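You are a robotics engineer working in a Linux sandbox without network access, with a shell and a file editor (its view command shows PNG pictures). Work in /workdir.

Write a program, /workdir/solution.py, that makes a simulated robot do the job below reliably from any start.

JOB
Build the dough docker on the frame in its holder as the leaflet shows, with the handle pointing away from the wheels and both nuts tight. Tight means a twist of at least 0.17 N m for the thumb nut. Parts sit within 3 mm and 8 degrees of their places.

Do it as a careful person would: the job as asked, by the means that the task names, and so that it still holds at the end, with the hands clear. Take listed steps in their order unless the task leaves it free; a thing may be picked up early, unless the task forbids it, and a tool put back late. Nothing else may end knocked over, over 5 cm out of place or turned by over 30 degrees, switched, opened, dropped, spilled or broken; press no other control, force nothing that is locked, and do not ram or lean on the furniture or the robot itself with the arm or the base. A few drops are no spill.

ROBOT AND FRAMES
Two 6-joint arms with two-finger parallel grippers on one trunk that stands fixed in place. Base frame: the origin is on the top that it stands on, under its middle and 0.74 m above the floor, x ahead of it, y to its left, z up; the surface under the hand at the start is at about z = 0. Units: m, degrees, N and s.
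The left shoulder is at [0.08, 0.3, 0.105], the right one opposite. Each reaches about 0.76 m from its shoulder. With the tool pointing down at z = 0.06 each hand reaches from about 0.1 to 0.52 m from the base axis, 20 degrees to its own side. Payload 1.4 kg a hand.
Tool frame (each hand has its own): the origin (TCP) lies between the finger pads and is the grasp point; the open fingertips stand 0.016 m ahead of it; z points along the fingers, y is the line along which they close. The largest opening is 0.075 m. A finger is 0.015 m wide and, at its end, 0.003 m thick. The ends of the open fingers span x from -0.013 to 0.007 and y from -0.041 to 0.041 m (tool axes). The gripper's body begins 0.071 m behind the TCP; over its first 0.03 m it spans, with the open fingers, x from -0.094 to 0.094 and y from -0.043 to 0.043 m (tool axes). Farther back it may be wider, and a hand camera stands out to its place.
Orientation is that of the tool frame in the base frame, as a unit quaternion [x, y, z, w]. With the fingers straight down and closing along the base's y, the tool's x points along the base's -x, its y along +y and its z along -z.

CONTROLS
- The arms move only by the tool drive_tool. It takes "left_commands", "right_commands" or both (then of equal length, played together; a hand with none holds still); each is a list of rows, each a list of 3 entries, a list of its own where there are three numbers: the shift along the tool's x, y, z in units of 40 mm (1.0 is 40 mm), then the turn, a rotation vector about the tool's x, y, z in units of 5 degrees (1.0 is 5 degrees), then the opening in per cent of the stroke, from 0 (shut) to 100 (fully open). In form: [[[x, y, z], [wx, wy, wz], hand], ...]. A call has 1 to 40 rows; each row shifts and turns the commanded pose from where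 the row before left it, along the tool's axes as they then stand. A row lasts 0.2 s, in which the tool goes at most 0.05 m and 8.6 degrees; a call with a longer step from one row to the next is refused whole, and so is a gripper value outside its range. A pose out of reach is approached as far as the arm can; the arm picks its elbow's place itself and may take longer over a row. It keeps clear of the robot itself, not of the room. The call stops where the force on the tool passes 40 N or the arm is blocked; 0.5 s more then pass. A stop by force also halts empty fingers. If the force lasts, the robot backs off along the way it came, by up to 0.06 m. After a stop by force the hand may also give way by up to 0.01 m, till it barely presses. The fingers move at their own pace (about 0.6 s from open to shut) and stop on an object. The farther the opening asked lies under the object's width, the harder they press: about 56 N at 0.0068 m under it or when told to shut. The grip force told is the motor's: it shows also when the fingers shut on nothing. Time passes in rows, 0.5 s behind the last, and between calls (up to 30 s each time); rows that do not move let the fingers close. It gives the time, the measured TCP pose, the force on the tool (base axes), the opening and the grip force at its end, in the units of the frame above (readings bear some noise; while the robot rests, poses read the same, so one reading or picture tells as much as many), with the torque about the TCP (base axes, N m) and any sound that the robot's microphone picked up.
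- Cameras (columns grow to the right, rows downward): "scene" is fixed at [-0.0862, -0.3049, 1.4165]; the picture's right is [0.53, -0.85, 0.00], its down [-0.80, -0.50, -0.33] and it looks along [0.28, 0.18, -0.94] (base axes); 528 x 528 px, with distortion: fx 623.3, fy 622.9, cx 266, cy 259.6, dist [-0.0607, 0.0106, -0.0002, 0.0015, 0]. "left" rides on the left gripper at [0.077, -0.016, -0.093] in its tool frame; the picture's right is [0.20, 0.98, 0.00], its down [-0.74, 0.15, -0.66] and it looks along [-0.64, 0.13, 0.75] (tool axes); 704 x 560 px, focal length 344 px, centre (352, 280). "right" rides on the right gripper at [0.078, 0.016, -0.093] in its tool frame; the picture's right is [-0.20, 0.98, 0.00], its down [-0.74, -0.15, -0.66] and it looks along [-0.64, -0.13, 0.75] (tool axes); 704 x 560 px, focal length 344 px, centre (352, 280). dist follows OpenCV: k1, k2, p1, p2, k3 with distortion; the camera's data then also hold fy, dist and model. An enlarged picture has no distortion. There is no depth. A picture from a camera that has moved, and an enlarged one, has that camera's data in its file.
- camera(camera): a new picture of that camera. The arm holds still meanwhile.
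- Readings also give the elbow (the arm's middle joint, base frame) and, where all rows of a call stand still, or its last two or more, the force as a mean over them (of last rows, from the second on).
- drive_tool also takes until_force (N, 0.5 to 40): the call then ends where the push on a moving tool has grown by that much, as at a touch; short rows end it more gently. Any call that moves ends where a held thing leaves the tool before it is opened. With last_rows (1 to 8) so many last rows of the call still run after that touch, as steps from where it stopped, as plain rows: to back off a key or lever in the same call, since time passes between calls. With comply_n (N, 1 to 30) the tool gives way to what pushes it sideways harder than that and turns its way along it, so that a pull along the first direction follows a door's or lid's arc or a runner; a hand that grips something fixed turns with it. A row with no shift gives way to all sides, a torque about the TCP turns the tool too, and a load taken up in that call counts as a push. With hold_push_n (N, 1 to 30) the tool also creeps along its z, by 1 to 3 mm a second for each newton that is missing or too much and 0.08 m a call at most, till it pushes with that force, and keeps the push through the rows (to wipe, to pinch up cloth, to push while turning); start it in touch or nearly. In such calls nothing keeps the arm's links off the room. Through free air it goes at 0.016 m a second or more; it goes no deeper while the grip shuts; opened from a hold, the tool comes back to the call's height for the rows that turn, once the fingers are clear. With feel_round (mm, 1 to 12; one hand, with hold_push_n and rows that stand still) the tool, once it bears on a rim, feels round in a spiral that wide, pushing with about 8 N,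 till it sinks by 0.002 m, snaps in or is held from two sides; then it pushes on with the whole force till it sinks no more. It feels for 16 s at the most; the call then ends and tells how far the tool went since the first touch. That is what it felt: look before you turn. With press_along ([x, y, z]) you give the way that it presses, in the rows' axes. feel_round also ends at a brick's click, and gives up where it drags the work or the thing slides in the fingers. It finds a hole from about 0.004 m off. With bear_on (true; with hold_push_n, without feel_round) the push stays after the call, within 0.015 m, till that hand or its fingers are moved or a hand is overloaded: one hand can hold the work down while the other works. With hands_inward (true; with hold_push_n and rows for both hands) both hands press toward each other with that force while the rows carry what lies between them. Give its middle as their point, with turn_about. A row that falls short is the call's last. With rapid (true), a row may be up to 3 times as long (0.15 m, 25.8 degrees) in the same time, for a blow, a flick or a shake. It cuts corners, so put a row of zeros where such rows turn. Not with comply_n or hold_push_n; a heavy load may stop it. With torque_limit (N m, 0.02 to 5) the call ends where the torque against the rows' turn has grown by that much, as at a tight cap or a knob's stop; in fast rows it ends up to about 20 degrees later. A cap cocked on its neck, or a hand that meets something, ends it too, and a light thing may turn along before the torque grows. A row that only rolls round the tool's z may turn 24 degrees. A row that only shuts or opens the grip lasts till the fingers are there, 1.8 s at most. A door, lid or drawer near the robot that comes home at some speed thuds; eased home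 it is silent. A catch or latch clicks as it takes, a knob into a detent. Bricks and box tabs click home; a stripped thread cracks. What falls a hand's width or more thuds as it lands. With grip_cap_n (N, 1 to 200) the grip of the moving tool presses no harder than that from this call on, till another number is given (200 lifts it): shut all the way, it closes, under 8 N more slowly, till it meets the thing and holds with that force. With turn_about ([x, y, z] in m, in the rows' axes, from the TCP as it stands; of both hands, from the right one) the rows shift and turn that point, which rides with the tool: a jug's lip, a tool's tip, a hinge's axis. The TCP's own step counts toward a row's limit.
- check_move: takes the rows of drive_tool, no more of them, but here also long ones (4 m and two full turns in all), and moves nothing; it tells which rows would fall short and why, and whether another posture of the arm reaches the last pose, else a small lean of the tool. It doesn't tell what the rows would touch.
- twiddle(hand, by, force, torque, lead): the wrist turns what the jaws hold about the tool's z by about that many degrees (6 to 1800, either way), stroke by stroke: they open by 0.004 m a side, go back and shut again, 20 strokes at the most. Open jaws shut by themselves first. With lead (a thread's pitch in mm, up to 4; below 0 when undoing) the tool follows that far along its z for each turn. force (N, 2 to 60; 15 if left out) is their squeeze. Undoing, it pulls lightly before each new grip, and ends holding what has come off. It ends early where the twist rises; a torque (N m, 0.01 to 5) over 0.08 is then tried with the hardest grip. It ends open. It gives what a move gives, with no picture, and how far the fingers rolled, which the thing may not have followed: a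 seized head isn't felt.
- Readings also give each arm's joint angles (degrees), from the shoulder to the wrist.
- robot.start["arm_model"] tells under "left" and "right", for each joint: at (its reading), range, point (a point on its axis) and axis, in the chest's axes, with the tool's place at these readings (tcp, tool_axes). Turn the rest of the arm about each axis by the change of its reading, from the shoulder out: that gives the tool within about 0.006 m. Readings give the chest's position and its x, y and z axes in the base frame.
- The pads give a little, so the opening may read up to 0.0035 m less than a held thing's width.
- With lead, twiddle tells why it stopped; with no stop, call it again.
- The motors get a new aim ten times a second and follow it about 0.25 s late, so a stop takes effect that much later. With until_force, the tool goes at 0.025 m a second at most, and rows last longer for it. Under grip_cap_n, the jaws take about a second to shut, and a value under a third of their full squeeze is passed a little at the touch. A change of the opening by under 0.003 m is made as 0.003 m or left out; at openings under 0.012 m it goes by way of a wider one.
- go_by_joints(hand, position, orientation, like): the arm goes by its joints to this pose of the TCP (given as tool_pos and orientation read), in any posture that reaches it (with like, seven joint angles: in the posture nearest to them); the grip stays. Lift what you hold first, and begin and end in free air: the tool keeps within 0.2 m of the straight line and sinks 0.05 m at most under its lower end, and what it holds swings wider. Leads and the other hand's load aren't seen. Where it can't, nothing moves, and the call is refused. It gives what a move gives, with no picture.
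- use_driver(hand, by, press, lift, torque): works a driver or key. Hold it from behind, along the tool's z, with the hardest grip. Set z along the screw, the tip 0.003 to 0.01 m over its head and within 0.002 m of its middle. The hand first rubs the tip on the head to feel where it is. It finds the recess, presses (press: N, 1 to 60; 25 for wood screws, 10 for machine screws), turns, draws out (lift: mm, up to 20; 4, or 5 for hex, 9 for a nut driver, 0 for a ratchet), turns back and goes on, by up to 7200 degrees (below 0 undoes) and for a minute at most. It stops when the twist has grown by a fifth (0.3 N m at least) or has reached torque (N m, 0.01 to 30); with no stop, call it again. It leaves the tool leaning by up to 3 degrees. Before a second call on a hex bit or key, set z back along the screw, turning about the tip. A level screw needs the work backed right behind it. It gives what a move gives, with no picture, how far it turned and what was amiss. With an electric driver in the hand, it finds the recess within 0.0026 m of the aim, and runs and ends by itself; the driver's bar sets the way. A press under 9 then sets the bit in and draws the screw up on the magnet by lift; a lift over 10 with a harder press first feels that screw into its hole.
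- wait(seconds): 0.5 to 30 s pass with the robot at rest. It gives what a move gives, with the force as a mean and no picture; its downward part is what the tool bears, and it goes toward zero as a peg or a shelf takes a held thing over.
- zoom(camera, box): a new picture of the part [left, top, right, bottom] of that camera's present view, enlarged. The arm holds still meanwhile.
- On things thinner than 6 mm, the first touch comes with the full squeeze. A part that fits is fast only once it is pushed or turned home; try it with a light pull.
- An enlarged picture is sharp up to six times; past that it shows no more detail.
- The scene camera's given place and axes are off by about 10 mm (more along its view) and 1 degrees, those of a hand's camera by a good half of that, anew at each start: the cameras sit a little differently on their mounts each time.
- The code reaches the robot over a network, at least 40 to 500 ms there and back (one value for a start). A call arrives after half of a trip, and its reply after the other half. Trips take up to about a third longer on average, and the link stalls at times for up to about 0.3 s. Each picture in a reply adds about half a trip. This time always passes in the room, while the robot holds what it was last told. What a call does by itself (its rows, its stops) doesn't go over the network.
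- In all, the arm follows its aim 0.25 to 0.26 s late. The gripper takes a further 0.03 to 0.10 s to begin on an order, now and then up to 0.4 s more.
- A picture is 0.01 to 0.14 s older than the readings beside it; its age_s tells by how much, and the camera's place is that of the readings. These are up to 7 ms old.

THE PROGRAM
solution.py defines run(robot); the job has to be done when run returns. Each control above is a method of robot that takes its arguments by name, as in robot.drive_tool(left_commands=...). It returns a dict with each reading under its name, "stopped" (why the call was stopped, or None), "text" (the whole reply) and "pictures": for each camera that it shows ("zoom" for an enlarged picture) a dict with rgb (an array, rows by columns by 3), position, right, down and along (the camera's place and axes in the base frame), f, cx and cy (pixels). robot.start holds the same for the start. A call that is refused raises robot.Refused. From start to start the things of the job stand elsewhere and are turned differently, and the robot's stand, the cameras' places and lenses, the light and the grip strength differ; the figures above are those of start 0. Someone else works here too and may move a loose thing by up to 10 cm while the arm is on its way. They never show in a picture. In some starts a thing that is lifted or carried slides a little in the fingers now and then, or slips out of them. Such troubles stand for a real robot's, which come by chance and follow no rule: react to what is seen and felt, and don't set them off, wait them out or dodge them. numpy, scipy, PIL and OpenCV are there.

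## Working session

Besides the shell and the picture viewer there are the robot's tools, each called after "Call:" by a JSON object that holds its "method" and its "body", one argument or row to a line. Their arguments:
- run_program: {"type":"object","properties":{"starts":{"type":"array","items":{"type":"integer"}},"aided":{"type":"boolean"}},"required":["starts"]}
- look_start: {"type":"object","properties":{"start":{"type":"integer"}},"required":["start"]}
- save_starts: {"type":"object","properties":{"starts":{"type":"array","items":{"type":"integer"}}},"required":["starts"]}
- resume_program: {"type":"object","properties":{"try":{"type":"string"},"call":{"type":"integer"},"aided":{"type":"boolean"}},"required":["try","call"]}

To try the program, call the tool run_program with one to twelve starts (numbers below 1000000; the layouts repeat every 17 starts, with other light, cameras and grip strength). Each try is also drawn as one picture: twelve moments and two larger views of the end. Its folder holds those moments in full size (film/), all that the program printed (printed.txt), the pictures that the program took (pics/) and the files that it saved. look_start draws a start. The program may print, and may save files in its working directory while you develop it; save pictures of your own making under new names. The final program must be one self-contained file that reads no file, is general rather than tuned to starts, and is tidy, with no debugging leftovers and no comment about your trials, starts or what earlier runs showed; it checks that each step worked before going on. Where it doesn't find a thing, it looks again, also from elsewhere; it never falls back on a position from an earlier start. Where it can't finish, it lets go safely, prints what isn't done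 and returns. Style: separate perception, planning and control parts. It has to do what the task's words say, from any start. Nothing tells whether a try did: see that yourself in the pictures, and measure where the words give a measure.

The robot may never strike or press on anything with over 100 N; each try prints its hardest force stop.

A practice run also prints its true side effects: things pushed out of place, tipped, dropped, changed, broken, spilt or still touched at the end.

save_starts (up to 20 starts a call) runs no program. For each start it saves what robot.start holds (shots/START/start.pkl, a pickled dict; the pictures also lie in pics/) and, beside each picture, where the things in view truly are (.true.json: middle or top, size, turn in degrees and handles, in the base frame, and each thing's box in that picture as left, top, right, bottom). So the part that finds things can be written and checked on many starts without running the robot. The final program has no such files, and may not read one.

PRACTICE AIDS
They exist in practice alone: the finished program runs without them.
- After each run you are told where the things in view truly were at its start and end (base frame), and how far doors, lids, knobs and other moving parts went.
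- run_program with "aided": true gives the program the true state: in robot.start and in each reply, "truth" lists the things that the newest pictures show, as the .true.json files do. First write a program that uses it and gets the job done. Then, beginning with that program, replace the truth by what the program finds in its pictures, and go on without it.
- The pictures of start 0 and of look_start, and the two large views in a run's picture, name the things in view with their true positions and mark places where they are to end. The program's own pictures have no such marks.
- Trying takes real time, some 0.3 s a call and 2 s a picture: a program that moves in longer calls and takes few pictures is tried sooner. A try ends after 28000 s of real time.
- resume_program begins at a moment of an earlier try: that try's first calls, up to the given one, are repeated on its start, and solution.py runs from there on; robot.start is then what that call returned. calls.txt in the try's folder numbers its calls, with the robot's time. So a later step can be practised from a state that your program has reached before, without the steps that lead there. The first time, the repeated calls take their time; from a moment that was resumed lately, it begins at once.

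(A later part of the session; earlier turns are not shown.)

```bash
cd /workdir/dev && cat src/a_geometry.py src/b_shape.py src/c_things.py
```

```text
import itertools
import re
from dataclasses import dataclass, field
from functools import lru_cache

import cv2
import numpy as np
from scipy.optimize import least_squares
from scipy.spatial import ConvexHull
from scipy.spatial.transform import Rotation

cv2.setNumThreads(1)

# =============================================================================
# Geometry: poses are 4 x 4 matrices in metres, angles are in degrees
# =============================================================================
MM = 1e-3
UP = np.array([0.0, 0.0, 1.0])


def unit(v):
    return v / np.maximum(np.linalg.norm(v, axis=-1, keepdims=True), 1e-12)


def wrap(angle, period=360.0):
    return (angle + period / 2) % period - period / 2


def direction(angle):
    """Level unit vector with that heading."""
    a = np.radians(angle)
    return np.stack([np.cos(a), np.sin(a), np.zeros_like(a)], axis=-1)


def heading_of(v):
    return np.degrees(np.arctan2(v[..., 1], v[..., 0]))


def angle_between(a, b):
    return np.degrees(np.arccos(np.clip(np.sum(unit(a) * unit(b), axis=-1), -1, 1)))


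def pose(position=(0, 0, 0), rotation=np.eye(3)):
    T = np.eye(4)
    T[:3, :3], T[:3, 3] = rotation, position
    return T


def turn(rotation_vector):
    return Rotation.from_rotvec(np.radians(rotation_vector)).as_matrix()


def turn_vector(rotation):
    return np.degrees(Rotation.from_matrix(rotation).as_rotvec())


def upright(position, yaw=0.0):
    return pose(position, turn(UP * yaw))


def inverse(T):
    return pose(-T[:3, :3].T @ T[:3, 3], T[:3, :3].T)


def carried(T, points):
    return np.asarray(points) @ T[:3, :3].T + T[:3, 3]


def shifted(T, shift):
    return pose(T[:3, 3] + shift, T[:3, :3])


def raised(T, height):
    return shifted(T, UP * height)


def turned_about(T, point, rotation):
    return pose(point + rotation @ (T[:3, 3] - point), rotation @ T[:3, :3])


def shortest_turn(a, b):
    """The least rotation that takes direction a to direction b."""
    return turn(unit(np.cross(a, b)) * angle_between(a, b))


def blend(A, B, share):
    rotation = A[:3, :3] @ turn(share * turn_vector(A[:3, :3].T @ B[:3, :3]))
    return pose(A[:3, 3] + share * (B[:3, 3] - A[:3, 3]), rotation)


def distance(A, B):
    return float(np.linalg.norm(A[:3, 3] - B[:3, 3]))


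def turn_between(A, B):
    return float(np.linalg.norm(turn_vector(A[:3, :3].T @ B[:3, :3])))


def yaw_of(T):
    return float(heading_of(T[:3, 0]))


def lean_of(T):
    return float(angle_between(T[:3, 2], UP))


def spun_about_z(T, angle):
    return T @ upright((0, 0, 0), angle)


def box_corners(low, high):
    return np.array(list(itertools.product(*zip(low, high))), float)


# =============================================================================
# Perception: edge models of the things
# =============================================================================
class Shape:
    """The edges of a rigid thing, and the convex solids that can hide edges.

    It is built in millimetres and kept in metres.
    """

    def __init__(self):
        self.creases = np.zeros((0, 4, 3))   # point, tangent, normals of both faces
        self.rods = np.zeros((0, 8))         # point on the axis, axis, radius, taper
        self.solids = []                     # rows of outward normal and offset

    def crease(self, points, tangents, face_a, face_b):
        rows = np.stack(np.broadcast_arrays(points * MM, tangents, face_a, face_b), axis=1)
        self.creases = np.concatenate([self.creases, rows])

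    def line(self, a, b, face_a, face_b, step=1.5):
        a, b = np.array(a, float), np.array(b, float)
        count = max(2, round(np.linalg.norm(b - a) / step))
        shares = (np.arange(count)[:, None] + 0.5) / count
        self.crease(a + shares * (b - a), unit(b - a), np.array(face_a, float), np.array(face_b, float))

    def rod(self, a, b, radius_a, radius_b, step=1.5):
        """A cylinder or cone, whose outline depends on where it is seen from."""
        a, b = np.array(a, float), np.array(b, float)
        length = np.linalg.norm(b - a)
        count = max(2, round(length / step))
        shares = (np.arange(count)[:, None] + 0.5) / count
        rows = np.hstack([(a + shares * (b - a)) * MM, np.tile(unit(b - a), (count, 1)),
                          (radius_a + shares * (radius_b - radius_a)) * MM,
                          np.full((count, 1), (radius_b - radius_a) / length)])
        self.rods = np.concatenate([self.rods, rows])

    def solid(self, corners):
        planes = ConvexHull(np.asarray(corners) * MM).equations
        self.solids.append(np.unique(planes.round(7), axis=0))

    def drum(self, radius, bottom, top, centre=(0, 0, 0)):
        rim = centre + radius * direction(np.arange(0, 360, 22.5))
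        self.solid(np.vstack([rim + UP * bottom, rim + UP * top]))

    def lathe(self, profile, step=1.5):
        """A turned surface about z; its (radius, height) corners run up the outside and in over the top."""
        profile = np.array(profile, float)
        runs = unit(np.diff(profile, axis=0))
        for corner, before, after in zip(profile[1:-1], runs[:-1], runs[1:]):
            out = direction(np.linspace(0, 360, max(16, round(6.3 * corner[0] / step)), endpoint=False))
            self.crease(corner[0] * out + UP * corner[1], np.cross(UP, out),
                        before[1] * out - before[0] * UP, after[1] * out - after[0] * UP)
        for low, high in zip(profile[:-1], profile[1:]):
            if high[1] - low[1] > 2:
                self.rod(UP * low[1], UP * high[1], low[0], high[0], step)

    def block(self, low, high, step=1.5, rounding=0.0):
        """A box; its rounded edges lie a little inside the sharp ones."""
        for along in range(3):
            i, j = (along + 1) % 3, (along + 2) % 3
            for si, sj in itertools.product((-1, 1), repeat=2):
                a, b = np.array(low, float), np.array(high, float)
                a[i] = b[i] = (high if si > 0 else low)[i] - 0.3 * si * rounding
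                a[j] = b[j] = (high if sj > 0 else low)[j] - 0.3 * sj * rounding
                self.line(a, b, si * np.eye(3)[i], sj * np.eye(3)[j], step)
        self.solid(box_corners(np.add(low, 0.3 * rounding), np.subtract(high, 0.3 * rounding)))

    def add(self, other, T=np.eye(4), edges=True):
        """Takes in another shape at pose T; without its edges it only hides things."""
        R, p = T[:3, :3], T[:3, 3]
        if edges:
            creases = other.creases @ R.T
            creases[:, 0] += p
            rods = np.hstack([carried(T, other.rods[:, :3]), other.rods[:, 3:6] @ R.T, other.rods[:, 6:]])
            self.creases = np.concatenate([self.creases, creases])
            self.rods = np.concatenate([self.rods, rods])
        for planes in other.solids:
            normals = planes[:, :3] @ R.T
            self.solids.append(np.column_stack([normals, planes[:, 3] - normals @ p]))
        return self

    def edges(self, eye):
        """Points and tangents of all edges for that eye, and which of them face it."""
        points, tangents, face_a, face_b = self.creases.transpose(1, 0, 2)
        sight = unit(eye - points)
        facing = np.maximum(np.sum(face_a * sight, 1), np.sum(face_b * sight, 1)) > 0.02
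        centre, axis, radius, taper = np.split(self.rods, [3, 6, 7], axis=1)
        along = np.sum((eye - centre) * axis, 1, keepdims=True)
        across = eye - centre - along * axis
        cosine = (radius + taper * along) / np.linalg.norm(across, axis=1, keepdims=True)
        across, sine = unit(across), np.sqrt(np.clip(1 - cosine ** 2, 0, 1))
        points, tangents, facing = [points], [tangents], [facing]
        for side in (-1, 1):
            out = cosine * across + side * sine * np.cross(axis, across)
            points.append(centre + radius * out)
            tangents.append(unit(axis + taper * out))
            facing.append(np.abs(cosine[:, 0]) < 0.9)
        return np.concatenate(points), np.concatenate(tangents), np.concatenate(facing)

    def hides(self, points, eye):
        """Which of the points lie behind one of the solids."""
        hidden = np.zeros(len(points), bool)
        for planes in self.solids:
            start = points @ planes[:, :3].T + planes[:, 3] + 0.25 * MM
            rate = (eye - points) @ planes[:, :3].T
            crossing = -start / np.where(np.abs(rate) < 1e-12, 1e-12, rate)
            enter = np.where(rate < 0, crossing, 0.0).max(1)
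            leave = np.where(rate >= 0, crossing, 1.0).min(1)
            hidden |= np.maximum(enter, 0) < np.minimum(leave, 1)
        return hidden

    def outline(self, eye):
        """Points and tangents of the edges that the eye sees."""
        points, tangents, facing = self.edges(eye)
        points, tangents = points[facing], tangents[facing]
        seen = ~self.hides(points, eye)
        return points[seen], tangents[seen]

# =============================================================================
# The things of the job (millimetres); each stands on its origin, its bore along z
# =============================================================================
ROUND_POST, SQUARE_POST = -26.0, 26.0     # along the frame's x
PLATE_TOP, SHOULDER, STUD_TOP = 21.0, 133.0, 150.0
REST_HEIGHT = 12.0                        # of the block that the top link lies on
TABLE_END = 600.0                         # from the holder, to either side
LEAFLET_WIDTH, LEAFLET_LENGTH, LEAFLET_LEAN = 420.0, 325.0, 36.0


@dataclass(frozen=True)
class Solid:
    """What the planner keeps clear of: a box whose sides are widened by a radius."""
    pose: np.ndarray
    half: np.ndarray
    radius: float = 0.0

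    def at(self, T):
        return Solid(T @ self.pose, self.half, self.radius)

    def distances(self, points):
        out = np.abs((points - self.pose[:3, 3]) @ self.pose[:3, :3]) - self.half
        side = np.hypot(np.maximum(out[..., 0], 0), np.maximum(out[..., 1], 0)) - self.radius
        ends = out[..., 2]
        return np.hypot(np.maximum(side, 0), np.maximum(ends, 0)) + np.minimum(np.maximum(side, ends), 0)


def box(low, high):
    return Solid(pose(np.add(low, high) / 2 * MM), np.subtract(high, low) / 2 * MM)


def cylinder(radius, bottom, top, x=0.0):
    return Solid(pose((x * MM, 0, (bottom + top) / 2 * MM)), UP * (top - bottom) / 2 * MM, radius * MM)


def tube_shape(radius, height, bore, chamfer=0.8):
    shape = Shape()
    shape.lathe([(0, 0), (radius - chamfer, 0), (radius, chamfer), (radius, height - chamfer),
                 (radius - chamfer, height), (bore + chamfer, height), (bore, height - chamfer), (bore, 0)], 1.2)
    shape.drum(radius - 0.4, 0, height - chamfer)
    return shape


def wheel_shape(spikes=True):
    shape = tube_shape(17.95, 14, 6.25)
    for out in direction(np.arange(0.0, 360 * spikes, 36)):
        side = np.cross(UP, out)
        shape.rod(18.5 * out + 7 * UP, 27.2 * out + 7 * UP, 2.46, 1.47, 2)
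        shape.line(28 * out + 7 * UP - 0.6 * side, 28 * out + 7 * UP + 0.6 * side, UP, out)
    return shape


def nut_shape():
    shape = Shape()
    shape.lathe([(0, 0), (7.85, 0), (8.25, 0.4), (8.25, 5), (10.8, 5), (11.4, 5.6), (11.4, 5.7)], 0.9)
    shape.lathe([(11.4, 16), (11.4, 16.1), (10.7, 16.8), (3.85, 16.8), (3.05, 16), (3.05, 0)], 0.9)
    shape.rod(6 * UP, 15.5 * UP, 11.8, 11.8, 0.9)
    shape.drum(11.4, 5.3, 16.1)
    shape.drum(8, 0.3, 5.3)
    return shape


def handle_shape():
    shape = Shape()
    shape.block((-13.85, -13, 0), (17.8, 13, 26), 1.2, 1.5)
    for out in direction(np.arange(0.0, 360, 90)):
        side = 4.5 * np.cross(UP, out)
        for face, height in ((-UP, 0), (UP, 26)):
            shape.line(4.9 * out - side + height * UP, 4.9 * out + side + height * UP, face, face, 0.8)
    wood = Shape()
    wood.lathe([(11.3, 18), (12.85, 19.5), (12.85, 121.8), (10.8, 123.9), (0, 123.9)], 2)
    wood.drum(12.5, 19.5, 121.8)
    return shape.add(wood, pose(13 * MM * UP, turn([0, 90, 0])))


def link_shape():
    shape = Shape()
    shape.block((-40, -14, 0), (40, 14, 8), 1.5, 0.4)
    hole = Shape()
    hole.lathe([(4.6, 8), (3.6, 8), (3.6, 0)], 0.8)
    for x in (ROUND_POST, SQUARE_POST):
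        shape.add(hole, pose((x * MM, 0, 0)))
    return shape


def frame_shape():
    shape = Shape()
    shape.block((-39.85, -13.85, 13), (39.85, 13.85, 20.8), 2)
    shape.block((SQUARE_POST - 4.1, -4.1, PLATE_TOP), (SQUARE_POST + 4.1, 4.1, SHOULDER - 0.3), 1.5, 1.3)
    post = Shape()
    post.lathe([(5.91, PLATE_TOP), (5.91, SHOULDER - 1.3), (4.7, SHOULDER - 0.1), (2.93, SHOULDER - 0.1),
                (2.93, SHOULDER)], 1.5)
    post.drum(5.9, PLATE_TOP, SHOULDER - 1.3)
    shape.add(post, pose((ROUND_POST * MM, 0, 0)))
    stud = Shape()
    stud.lathe([(2.92, SHOULDER + 0.5), (2.9, STUD_TOP - 1), (1.9, STUD_TOP), (0, STUD_TOP)], 0.8)
    stud.drum(2.9, SHOULDER, STUD_TOP - 1)
    for x in (ROUND_POST, SQUARE_POST):
        shape.add(stud, pose((x * MM, 0, 0)))
    return shape


def holder_shape():
    shape = Shape()
    shape.block((-65.15, -40.15, 0), (65.15, 40.15, 20.25), 3, 1)
    return shape


@lru_cache(maxsize=32)
def finger_shape(opening):
    """Both fingers in the tool's axes at that opening (mm)."""
    shape = Shape()
    x, y, z = np.eye(3)
    for out in (y, -y):
        def at(*corner):
            return corner[0] * x + (opening / 2 + corner[1]) * out + corner[2] * z
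        shape.line(at(7, 1.8, 15), at(7.7, 6.4, -13.3), x, out, 1)
        shape.line(at(7.7, 6.4, -13.3), at(8.2, 20.5, -48), x, out, 1.5)
        shape.line(at(7, 0, 15), at(7.7, 0.4, -13.3), x, -out, 1)
        shape.line(at(7.7, 0.4, -13.3), at(8.2, 2.5, -48), x, -out, 3)
        shape.line(at(-7.4, 0, 16), at(6, 0, 16), -out, z, 1)
        shape.line(at(-7.4, 0, 15.5), at(-40, 1, -25), -out, -x, 1.5)
        shape.line(at(6.7, 0.6, 15.7), at(6.7, 1.2, 15.7), x, z, 0.4)
        knee = [(7.7, 0.6, -13.3), (7.7, 6.4, -13.3), (-30, 0.8, -13.3), (-30, 6.4, -13.3)]
        shape.solid([at(*c) for c in knee + [(7, 0, 16), (7, 1.8, 16), (-7.4, 0, 16), (-7.4, 1.8, 16)]])
        shape.solid([at(*c) for c in knee + [(8.2, 2.8, -48), (8.2, 20.5, -48), (-55, 4.5, -48), (-55, 20.5, -48)]])
    shape.solid(box_corners((-95, -55, -90), (12, 55, -48)))
    return shape


@dataclass(frozen=True, eq=False)
class Kind:
    name: str
    shape: Shape
    tint: str
    length: float
    height: float
    width: float          # where the fingers take it
    solids: tuple
    spin: float           # the least turn about z that leaves it alike; 0 if any does
    sites: tuple          # where it is taken: x of the grip, height of the fingers' lowest corner, roll about x, cost


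WHEEL = Kind("wheel", wheel_shape(), "white", 40, 14, 36, (cylinder(18, 0, 14), cylinder(28.5, 4.5, 9.5)), 36,
             ((0, 7.0, 0, 0),))
RING = Kind("spacer ring", tube_shape(11.45, 10, 6.3), "green", 23, 10, 23, (cylinder(11.5, 0, 10),), 0,
            ((0, 1.8, 0, 0), (0, 4.0, 0, 4)))
SLEEVE = Kind("sleeve", tube_shape(11.4, 43, 5.95), "black", 30, 43, 23, (cylinder(11.5, 0, 43),), 0,
              ((0, 16.0, 0, 0), (0, 28.0, 0, 0)))
NUT = Kind("thumb nut", nut_shape(), "red", 24, 17, 23.5, (cylinder(12, 0, 17),), 0, ((0, 4.0, 0, 0),))
HANDLE = Kind("handle", handle_shape(), "wood", 138, 26, 26, (box((-14, -13, 0), (124, 13, 26)),), 360,
              ((2, 5.0, 0, 0), (2, 12.0, 0, 0), (2, 17.0, 0, 5), (48, 3.0, 0, 0), (48, 8.0, 15, 20), (48, 8.0, -15, 20)))
LINK = Kind("top link", link_shape(), "any", 80, 8, 28, (box((-40, -14, 0), (40, 14, 8)),), 180, ((0, 1.5, 0, 0),))
TIPS = Kind("fingertips", Shape(), "", 0, 0, 11, (), 0, ((0, 0.0, 0, 0),))     # round a post, to push a part down
STOCK = {WHEEL: 5, RING: 4, SLEEVE: 2, HANDLE: 1, LINK: 1, NUT: 2}

FRAME, HOLDER = frame_shape(), holder_shape()
FRAME_IN_HOLDER = Shape().add(FRAME).add(HOLDER)
HUB = wheel_shape(spikes=False)


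@dataclass(eq=False)
class Thing:
    kind: Kind
    pose: np.ndarray

    @property
    def middle(self):
        return carried(self.pose, self.kind.solids[0].pose[:3, 3])

    def solids(self):
        return [solid.at(self.pose) for solid in self.kind.solids]

    def twin(self):
        """The handle on its next side, or the nut the other way up: it fills the same room and looks much the same."""
        about = self.pose[:3, 0] * {HANDLE: 90, NUT: 180}[self.kind]
        return Thing(self.kind, turned_about(self.pose, self.middle, turn(about)))

    def gap_to(self, point):
        return min(solid.distances(point) for solid in self.solids())


@dataclass(frozen=True)
class Step:
    """One step of the leaflet: the part, and where its origin ends on the frame."""
    kind: Kind
    x: float
    z: float

    @property
    def seat(self):
        return pose((self.x * MM, 0, self.z * MM))

    def __str__(self):
        place = {ROUND_POST: "the round post", SQUARE_POST: "the square post"}.get(self.x, "both studs")
        return f"{self.kind.name} on {place}, {self.z - PLATE_TOP:.0f} mm up"


def leaflet_steps():
    steps = []
    for x, kinds in ((ROUND_POST, [WHEEL] + [RING, WHEEL] * 4), (SQUARE_POST, [SLEEVE, HANDLE, SLEEVE])):
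        z = PLATE_TOP
        for kind in kinds:
            steps.append(Step(kind, x, z))
            z += kind.height
    return steps + [Step(LINK, 0.0, SHOULDER)] + [Step(NUT, x, SHOULDER + LINK.height)
                                                  for x in (ROUND_POST, SQUARE_POST)]
```

```bash
cd /workdir/dev && cat src/d_fit.py src/e_arm.py
```

```text
# =============================================================================
# Perception: fitting edge models to pictures
# =============================================================================
class Picture:
    """One picture with its camera's lens; points are given in the camera's axes."""

    def __init__(self, rgb, focal, centre):
        self.rgb, self.focal, self.centre = rgb, focal, np.array(centre, float)
        self.size = np.array(rgb.shape[1::-1])
        self._slopes, self._reduced = None, {}

    @classmethod
    def of(cls, data):
        return cls(np.asarray(data["rgb"]), data["f"], (data["cx"] - 0.5, data["cy"] - 0.5))

    def reduced(self, factor):
        """The same view with about that many times fewer pixels across."""
        factor = 2 ** (round(2 * np.log2(factor)) / 2)
        if factor <= 1:
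            return self
        if factor not in self._reduced:
            rgb = cv2.resize(self.rgb, None, fx=1 / factor, fy=1 / factor, interpolation=cv2.INTER_AREA)
            self._reduced[factor] = Picture(rgb, self.focal / factor, (self.centre + 0.5) / factor - 0.5)
        return self._reduced[factor]

    def project(self, points):
        return self.centre + self.focal * points[..., :2] / np.maximum(points[..., 2:], 1e-3)

    def rays(self, pixels):
        flat = (np.asarray(pixels, float) - self.centre) / self.focal
        return np.concatenate([flat, np.ones_like(flat[..., :1])], axis=-1)

    def contains(self, pixels, margin=3):
        return np.all((pixels > margin) & (pixels < self.size - 1 - margin), axis=-1)

    def slopes(self):
        """Structure tensor of the log colours, in units of the picture's own grain."""
        if self._slopes is None:
            image = cv2.GaussianBlur(np.log(self.rgb.astype(np.float32) + 40), (0, 0), 0.9)
            gx = cv2.Scharr(image, cv2.CV_32F, 1, 0, scale=1 / 32)
            gy = cv2.Scharr(image, cv2.CV_32F, 0, 1, scale=1 / 32)
            tensor = np.dstack([np.sum(gx * gx, 2), np.sum(gx * gy, 2), np.sum(gy * gy, 2)])
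            grain = np.percentile(tensor[::4, ::4, 0] + tensor[::4, ::4, 2], 35)
            self._slopes = tensor / np.float32(8 * grain + 0.012 ** 2)
        return self._slopes

    def contrast(self, pixels, normals):
        """How strong an edge with each row's normal is at that row's pixels."""
        tensor = cv2.remap(self.slopes(), pixels.astype(np.float32), None, cv2.INTER_LINEAR)
        nx, ny = normals[:, :1].astype(np.float32), normals[:, 1:].astype(np.float32)
        across = nx * nx * tensor[..., 0] + 2 * nx * ny * tensor[..., 1] + ny * ny * tensor[..., 2]
        along = tensor[..., 0] + tensor[..., 2] - across
        return np.sqrt(np.maximum(across - 4 * along, 0))

    def crossings(self, pixels, normals, reach):
        """Edges met along each normal: their distances in pixels and how sure each is."""
        steps = np.arange(-reach - 1, reach + 2)
        profile = self.contrast(pixels[:, None] + steps[None, :, None] * normals[:, None], normals)
        before, here, after = profile[:, :-2], profile[:, 1:-1], profile[:, 2:]
        peak = (here > before) & (here >= after)
        offsets = steps[1:-1] + 0.5 * (after - before) / np.maximum(2 * here - before - after, 1e-6) * peak
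        return offsets, peak * here ** 2 / (1 + here ** 2)


@dataclass
class View:
    """Pictures taken from one place, and the solids in front of the camera (in its axes)."""
    pictures: list
    blind: Shape = field(default_factory=Shape)

    def behind(self, shape, T):
        """The same view with one more thing that hides edges."""
        return View(self.pictures, Shape().add(self.blind).add(shape, T, edges=False))

    def wide(self):
        return View(self.pictures[-1:], self.blind)

    def coarse(self, T, pixels_per_mm):
        """Its sharpest picture that holds the place, reduced to about that scale there."""
        place = T[:3, 3]
        picture = max(self.pictures, key=lambda p: p.focal if p.contains(p.project(place), 20) else -p.focal)
        return View([picture.reduced(picture.focal * MM / max(place[2], 0.03) / pixels_per_mm)], self.blind)

    def edges(self, shape, T):
        """The shape's visible edge points and their normals, each in the sharpest picture that holds it."""
        points, tangents = shape.outline(inverse(T)[:3, 3])
        points, tangents = carried(T, points), tangents @ T[:3, :3].T
        free = (points[:, 2] > 0.02) & ~self.blind.hides(points, np.zeros(3))
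        for picture in sorted(self.pictures, key=lambda p: -p.focal):
            mine = free & picture.contains(picture.project(points))
            free &= ~mine
            if mine.any():
                run = unit(tangents[mine, :2] - points[mine, :2] * tangents[mine, 2:] / points[mine, 2:])
                yield picture, points[mine], np.column_stack([-run[:, 1], run[:, 0]])


@dataclass
class Fit:
    pose: np.ndarray        # of the shape in the camera's axes
    support: float          # the share of its visible edges that the pictures show
    count: int              # how many edge points were in view
    weights: np.ndarray     # how firmly they fix its shift and turn, in its own axes

    @property
    def evidence(self):
        """How many more of its edge points are shown than chance would give."""
        return (self.support - 0.2) * self.count


def trust(shift, tilt, spin):
    """Weights for a pose believed to within that shift (m), tilt of its z axis and spin about it."""
    spread = np.concatenate([np.broadcast_to(shift, 3), np.radians([*np.broadcast_to(tilt, 2), spin])])
    return np.diag(spread ** -2.0)


def drift(belief, T):
    """Shift and turn (radians) from the believed pose to T, in T's axes."""
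    return np.concatenate([(T[:3, 3] - belief[:3, 3]) @ T[:3, :3],
                           np.radians(turn_vector(belief[:3, :3].T @ T[:3, :3]))])


def support_of(shape, view, T, slack=1.0):
    """How well the pictures show the shape's edges at pose T, and how many are in view."""
    found = [np.zeros(0)]
    for picture, points, normals in view.edges(shape, T):
        offsets, sureness = picture.crossings(picture.project(points), normals, int(2 * slack + 1))
        found.append((sureness * np.exp(-0.5 * (offsets / slack) ** 2)).max(1))
    found = np.concatenate(found)
    return float(found.sum() / (len(found) + 10)), len(found)


def refine(shape, view, start, belief, weights, blurs=(3, 2, 1.4, 1, 0.8)):
    """Slides the shape onto the nearest edges, held loosely to the believed pose.

    The blurs (pixels) tell how far an edge may lie from the shape in each round.
    """
    T, firmness = start, weights
    for blur in blurs:
        rows, offsets, sureness = [], [], []
        for picture, points, normals in view.edges(shape, T):
            found = picture.crossings(picture.project(points), normals, int(2.5 * blur + 1))
            depth = points[:, 2:]
            pull = picture.focal / depth * np.column_stack([normals, -np.sum(normals * points[:, :2] / depth, 1)])
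            rows.append(np.hstack([pull, np.cross(points - T[:3, 3], pull)]).reshape(-1, 3) @ T[:3, :3])
            offsets.append(found[0])
            sureness.append(found[1])
        if not rows:
            break
        rows, offsets, sureness = np.vstack(rows).reshape(-1, 6), np.vstack(offsets), np.vstack(sureness)
        held = weights @ drift(belief, T)
        step = np.zeros(6)
        for _ in range(4):
            match = sureness * np.exp(-0.5 * ((offsets - (rows @ step)[:, None]) / blur) ** 2)
            match /= (match.sum(1, keepdims=True) + 0.25) * blur ** 2 * max(1.0, len(rows) / 100)
            firmness = (rows.T * match.sum(1)) @ rows + weights
            step = np.linalg.solve(firmness, rows.T @ np.sum(match * offsets, 1) - held)
        T = T @ pose(step[:3], turn(np.degrees(step[3:])))
    return Fit(T, *support_of(shape, view, T), firmness)


def sweep(shape, view, guess, reach, keep):
    """Tries the guessed pose at all shifts across the view, up to reach (m); the best with their scores."""
    found = []
    for picture, points, normals in view.edges(shape, guess):
        middle, every = points.mean(0), max(1, len(points) // 120)
        span = min(40, int(reach * picture.focal / middle[2]) + 1)
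        steps = np.arange(-span, span + 1.0)
        shifts = np.stack(np.meshgrid(steps, steps), axis=-1).reshape(-1, 2)
        contrast = picture.contrast(picture.project(points[::every])[:, None] + shifts, normals[::every])
        score = np.sum(contrast / (1.5 + contrast), 0) / (len(contrast) + 10)
        score = score.reshape(len(steps), -1)
        peaks = np.flatnonzero(score >= cv2.dilate(score, np.ones((5, 5), np.uint8)))
        for index in peaks[np.argsort(-score.flat[peaks])[:keep]]:
            goal = picture.rays(picture.project(middle) + shifts[index]) * middle[2]
            found.append((score.flat[index], shifted(guess, goal - middle)))
    return found


def locate(shape, view, guesses, weights, reach, scale=1.5, keep=3):
    """The best fit within reach (m) of any of the guessed poses, each of which is trusted by those weights."""
    coarse = view.coarse(guesses[0], scale)
    starts = [(score, T, guess) for guess in guesses for score, T in sweep(shape, coarse, guess, reach, keep)]
    fits = []
    for _, T, guess in sorted(starts, key=lambda start: -start[0])[:keep]:
        T = refine(shape, coarse, T, guess, weights, (2, 1.4, 1)).pose
        fits.append(refine(shape, view, T, guess, weights))
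    return max(fits, key=lambda fit: fit.evidence, default=Fit(guesses[0], 0.0, 0, weights))


# =============================================================================
# The arms: kinematics, and the errors of their readings
# =============================================================================
UPPER_ARM, FOREARM, WRIST, FOREARM_BEND = 0.264, 0.2522, 0.0739, np.radians(13.75)
TCP_FROM_WRIST = np.array([0.044, 0.0, 0.1664])
JOINT_LOW = np.array([-148.0, -88, 2, -88, -88, -118])
JOINT_HIGH = np.array([148.0, 118, 175, 88, 88, 118])
MAX_OPENING = 75.0


def spun(axis, angles):
    """Rotations about one of the base axes by all the angles (radians)."""
    R = np.zeros(np.shape(angles) + (3, 3))
    i, j = (axis + 1) % 3, (axis + 2) % 3
    R[..., axis, axis] = 1
    R[..., i, i] = R[..., j, j] = np.cos(angles)
    R[..., j, i], R[..., i, j] = np.sin(angles), -np.sin(angles)
    return R


def tool_pose(position, heading, tilt):
    """The tool leaning by tilt from straight down, its fingertips toward the heading."""
    return pose(position, spun(2, np.radians(heading)) @ spun(1, np.radians(180 - tilt)))


def camera_pose(picture):
    left, _, right = np.linalg.svd(np.column_stack([picture[k] for k in ("right", "down", "along")]))
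    return pose(picture["position"], left @ right)


def read_pose(reply, side):
    return pose(reply[f"{side}_tool_pos"], Rotation.from_quat(reply[f"{side}_orientation"]).as_matrix())


class Arm:
    """Joint angles are those read; the tool truly stands where they and their errors put it.

    All methods also take stacks of joint angles or poses.
    """

    def __init__(self, side, start):
        self.side = side
        points = np.array(start["arm_model"][side]["point"]) + start["chest position"]
        self.base = np.append(points[0, :2], points[1, 2])
        self.shoulder_lead = np.linalg.norm(points[1, :2] - points[0, :2])
        self.outward = np.sign(self.base[1])
        reading = read_pose(start, side)
        self.home = self.read_joints(reading)
        self.lens = Picture.of(start["pictures"][side])
        self.read_mount = inverse(reading) @ camera_pose(start["pictures"][side])
        self.mount = self.read_mount
        self.set_errors(np.zeros(12))

    def set_errors(self, errors):
        """Joint offsets, a shift of the whole arm (mm) and a turn of the camera about the TCP."""
        self.errors = errors
        self.shift = errors[6:9] * MM + (self.reading(self.home) - self.reading(self.home + errors[:6]))[:3, 3]
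        self.camera_turn = pose(rotation=turn(errors[9:]))

    def bones(self, joints):
        """Shoulder, elbow, end of the forearm and wrist."""
        swing, lift, elbow, nod = np.moveaxis(np.radians(joints), -1, 0)[:4]
        out = direction(np.degrees(swing))
        points = [self.base + self.shoulder_lead * out]
        for length, angle in ((UPPER_ARM, lift), (FOREARM, lift + elbow - FOREARM_BEND), (WRIST, lift + elbow + nod)):
            points.append(points[-1] + length * (np.sin(angle)[..., None] * out + np.cos(angle)[..., None] * UP))
        return points

    def reading(self, joints):
        """The tool's pose as the robot reads it."""
        swing, lift, elbow, nod, sway, roll = np.moveaxis(np.radians(joints), -1, 0)
        T = np.zeros(swing.shape + (4, 4))
        T[..., :3, :3] = spun(2, swing) @ spun(1, lift + elbow + nod) @ spun(0, -sway) @ spun(2, roll)
        T[..., :3, 3] = self.bones(joints)[-1] + T[..., :3, :3] @ TCP_FROM_WRIST
        T[..., 3, 3] = 1
        return T

    def read_joints(self, T):
        """The joint angles that give this reading; NaN where it is out of reach."""
        wrist = T[..., :3, 3] - T[..., :3, :3] @ TCP_FROM_WRIST - self.base
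        swing = np.arctan2(wrist[..., 1], wrist[..., 0])
        R = spun(2, -swing) @ T[..., :3, :3]
        pitch = np.arctan2(R[..., 0, 2], R[..., 2, 2]) % (2 * np.pi)
        sway = np.arcsin(np.clip(R[..., 1, 2], -1, 1))
        roll = np.arctan2(R[..., 1, 0], R[..., 1, 1])
        out = np.hypot(wrist[..., 0], wrist[..., 1]) - self.shoulder_lead - WRIST * np.sin(pitch)
        up = wrist[..., 2] - WRIST * np.cos(pitch)
        cosine = (out ** 2 + up ** 2 - UPPER_ARM ** 2 - FOREARM ** 2) / (2 * UPPER_ARM * FOREARM)
        bend = np.arccos(np.where(np.abs(cosine) < 1, cosine, np.nan))
        lift = np.arctan2(out, up) - np.arctan2(FOREARM * np.sin(bend), UPPER_ARM + FOREARM * np.cos(bend))
        elbow = bend + FOREARM_BEND
        return np.degrees(np.stack([swing, lift, elbow, pitch - lift - elbow, sway, roll], axis=-1))

    @staticmethod
    def sag(joints):
        """How far the arm's own weight bends it beyond its readings."""
        _, lift, elbow, nod, sway, _ = np.moveaxis(np.radians(joints), -1, 0)
        pitch = lift + elbow + nod
        hand = np.sin(pitch) * (0.15 * np.cos(sway) + 0.012)
        whole = hand + 0.325 * np.sin(lift + elbow - FOREARM_BEND) + 0.47 * np.sin(lift)
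        return np.stack([0 * hand, whole, 0 * hand, 5.5 * hand, 0.3 * np.cos(pitch) * np.sin(sway), 0 * hand], axis=-1)

    @staticmethod
    def friction(joints):
        """Degrees by which each joint trails its command when it moves."""
        return np.array([0.14, 0.17 + 0.3 * max(0.0, np.sin(np.radians(joints[1]))), 0.15, 0.17, 0.2, 0.16])

    def true_joints(self, joints):
        return joints + self.errors[:6] + self.sag(joints) - self.sag(self.home)

    def tool(self, joints):
        """Where the tool truly is."""
        T = self.reading(self.true_joints(joints))
        T[..., :3, 3] += self.shift
        return T

    def camera(self, joints):
        return self.tool(joints) @ self.camera_in_tool

    @property
    def camera_in_tool(self):
        return self.camera_turn @ self.mount

    def joints_for(self, T):
        """The readings at which the tool is truly at T."""
        T = np.array(T)
        T[..., :3, 3] -= self.shift
        true = self.read_joints(T)
        near = 2 * true - self.true_joints(true)
        return near + true - self.true_joints(near)

    @staticmethod
    def slack(joints):
        """Degrees left to the nearest joint limit, or steps of 3 mm to the arm's full stretch; negative out of reach."""
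        short = (UPPER_ARM + FOREARM) * (1 - np.cos((np.radians(joints[..., 2]) - FOREARM_BEND) / 2))
        limits = np.minimum(joints - JOINT_LOW, JOINT_HIGH - joints).min(-1)
        return np.nan_to_num(np.minimum(limits, short / (3 * MM) - 0.7), nan=-90)


@dataclass
class Shot:
    """A view from a hand camera, with the readings that it was taken at."""
    arm: Arm
    joints: np.ndarray
    view: View

    @property
    def camera(self):
        return self.arm.camera(self.joints)

    def seen(self, T):
        """A pose in the base frame as the camera should see it."""
        return inverse(self.camera) @ T

    def doubt(self, seen, shift=0.7 * MM, twist=0.3):
        """Covariance of such a pose, in its own axes, if the hand is off by that much."""
        lever = carried(inverse(self.arm.camera_in_tool @ seen), np.zeros(3))
        spread = np.eye(6)
        spread[:3, 3:] = -np.cross(lever, np.eye(3))
        return spread @ np.linalg.inv(trust(shift, twist, twist)) @ spread.T


# =============================================================================
# Perception: calibration
# =============================================================================
def fit_mount(arm, shut, others):
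    """Finds where the camera sits from its views of the fingers: one shut, and others by their openings."""
    belief = inverse(arm.read_mount)
    weights = trust(6 * MM, 0.4, 0.4)
    guesses = [shifted(belief, UP * depth * MM) for depth in range(-18, 19, 4)]
    best = Fit(belief, 0.0, 0, weights)
    starts = [start for guess in guesses for start in sweep(finger_shape(0), shut.coarse(belief, 1.4), guess, 16 * MM, 6)]
    for _, T in sorted(starts, key=lambda start: -start[0])[:6]:
        for blur in (5, 4, 3, 2, 1.5, 1, 1):
            fits = [refine(finger_shape(opening), view, T, belief, weights / (len(others) + 1), (blur,))
                    for opening, view in [(0, shut), *others.items()]]
            firmness = sum(fit.weights for fit in fits)
            step = np.linalg.solve(firmness, sum(fit.weights @ drift(T, fit.pose) for fit in fits))
            T = T @ pose(step[:3], turn(np.degrees(step[3:])))
        found = Fit(T, np.mean([fit.support for fit in fits]), 0, firmness)
        best = max(best, found, key=lambda fit: fit.support)
    return best


class Calibration:
    """Works out the errors of both arms, and the holder's place, from sightings of the frame in it."""
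    SPREAD = np.array([0.5, 0.35, 0.5, 2.6, 1.6, 2.4, 1.0, 1.0, 1.0, 0.45, 0.3, 0.2])

    def __init__(self, arms):
        self.arms, self.sightings, self.place = arms, [], None
        self.vote = 0.0      # for the frame standing as first seen, and not end for end

    def standing(self, turned):
        return upright(np.append(self.place[:2] * MM, 0), self.place[2] + 180 * turned)

    @property
    def holder(self):
        return self.standing(self.vote < 0)

    def count(self, arm):
        return sum(sighting[0].arm is arm for sighting in self.sightings)

    def add(self, shot, fit, lead):
        """Takes in a fit, whose evidence is ahead by that lead of the same fit end for end."""
        seen = shot.camera @ fit.pose
        if self.place is None:
            self.place = np.append(seen[:2, 3] / MM, yaw_of(seen))
        turned = abs(wrap(yaw_of(seen) - self.place[2])) > 90
        self.vote += -lead if turned else lead
        doubt = np.linalg.inv(fit.weights) + shot.doubt(fit.pose)
        self.sightings.append((shot, turned, fit.pose, np.linalg.cholesky(np.linalg.inv(doubt)).T))
        start = np.concatenate([self.place] + [arm.errors for arm in self.arms])
        self._misfit(least_squares(self._misfit, start, loss="soft_l1", f_scale=2.0, ftol=1e-4).x)

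    def _misfit(self, values):
        self.place = values[:3]
        for arm, errors in zip(self.arms, values[3:].reshape(-1, 12)):
            arm.set_errors(errors)
        return np.concatenate([arm.errors / self.SPREAD for arm in self.arms]
                              + [root @ drift(shot.seen(self.standing(turned)), seen)
                                 for shot, turned, seen, root in self.sightings])
```

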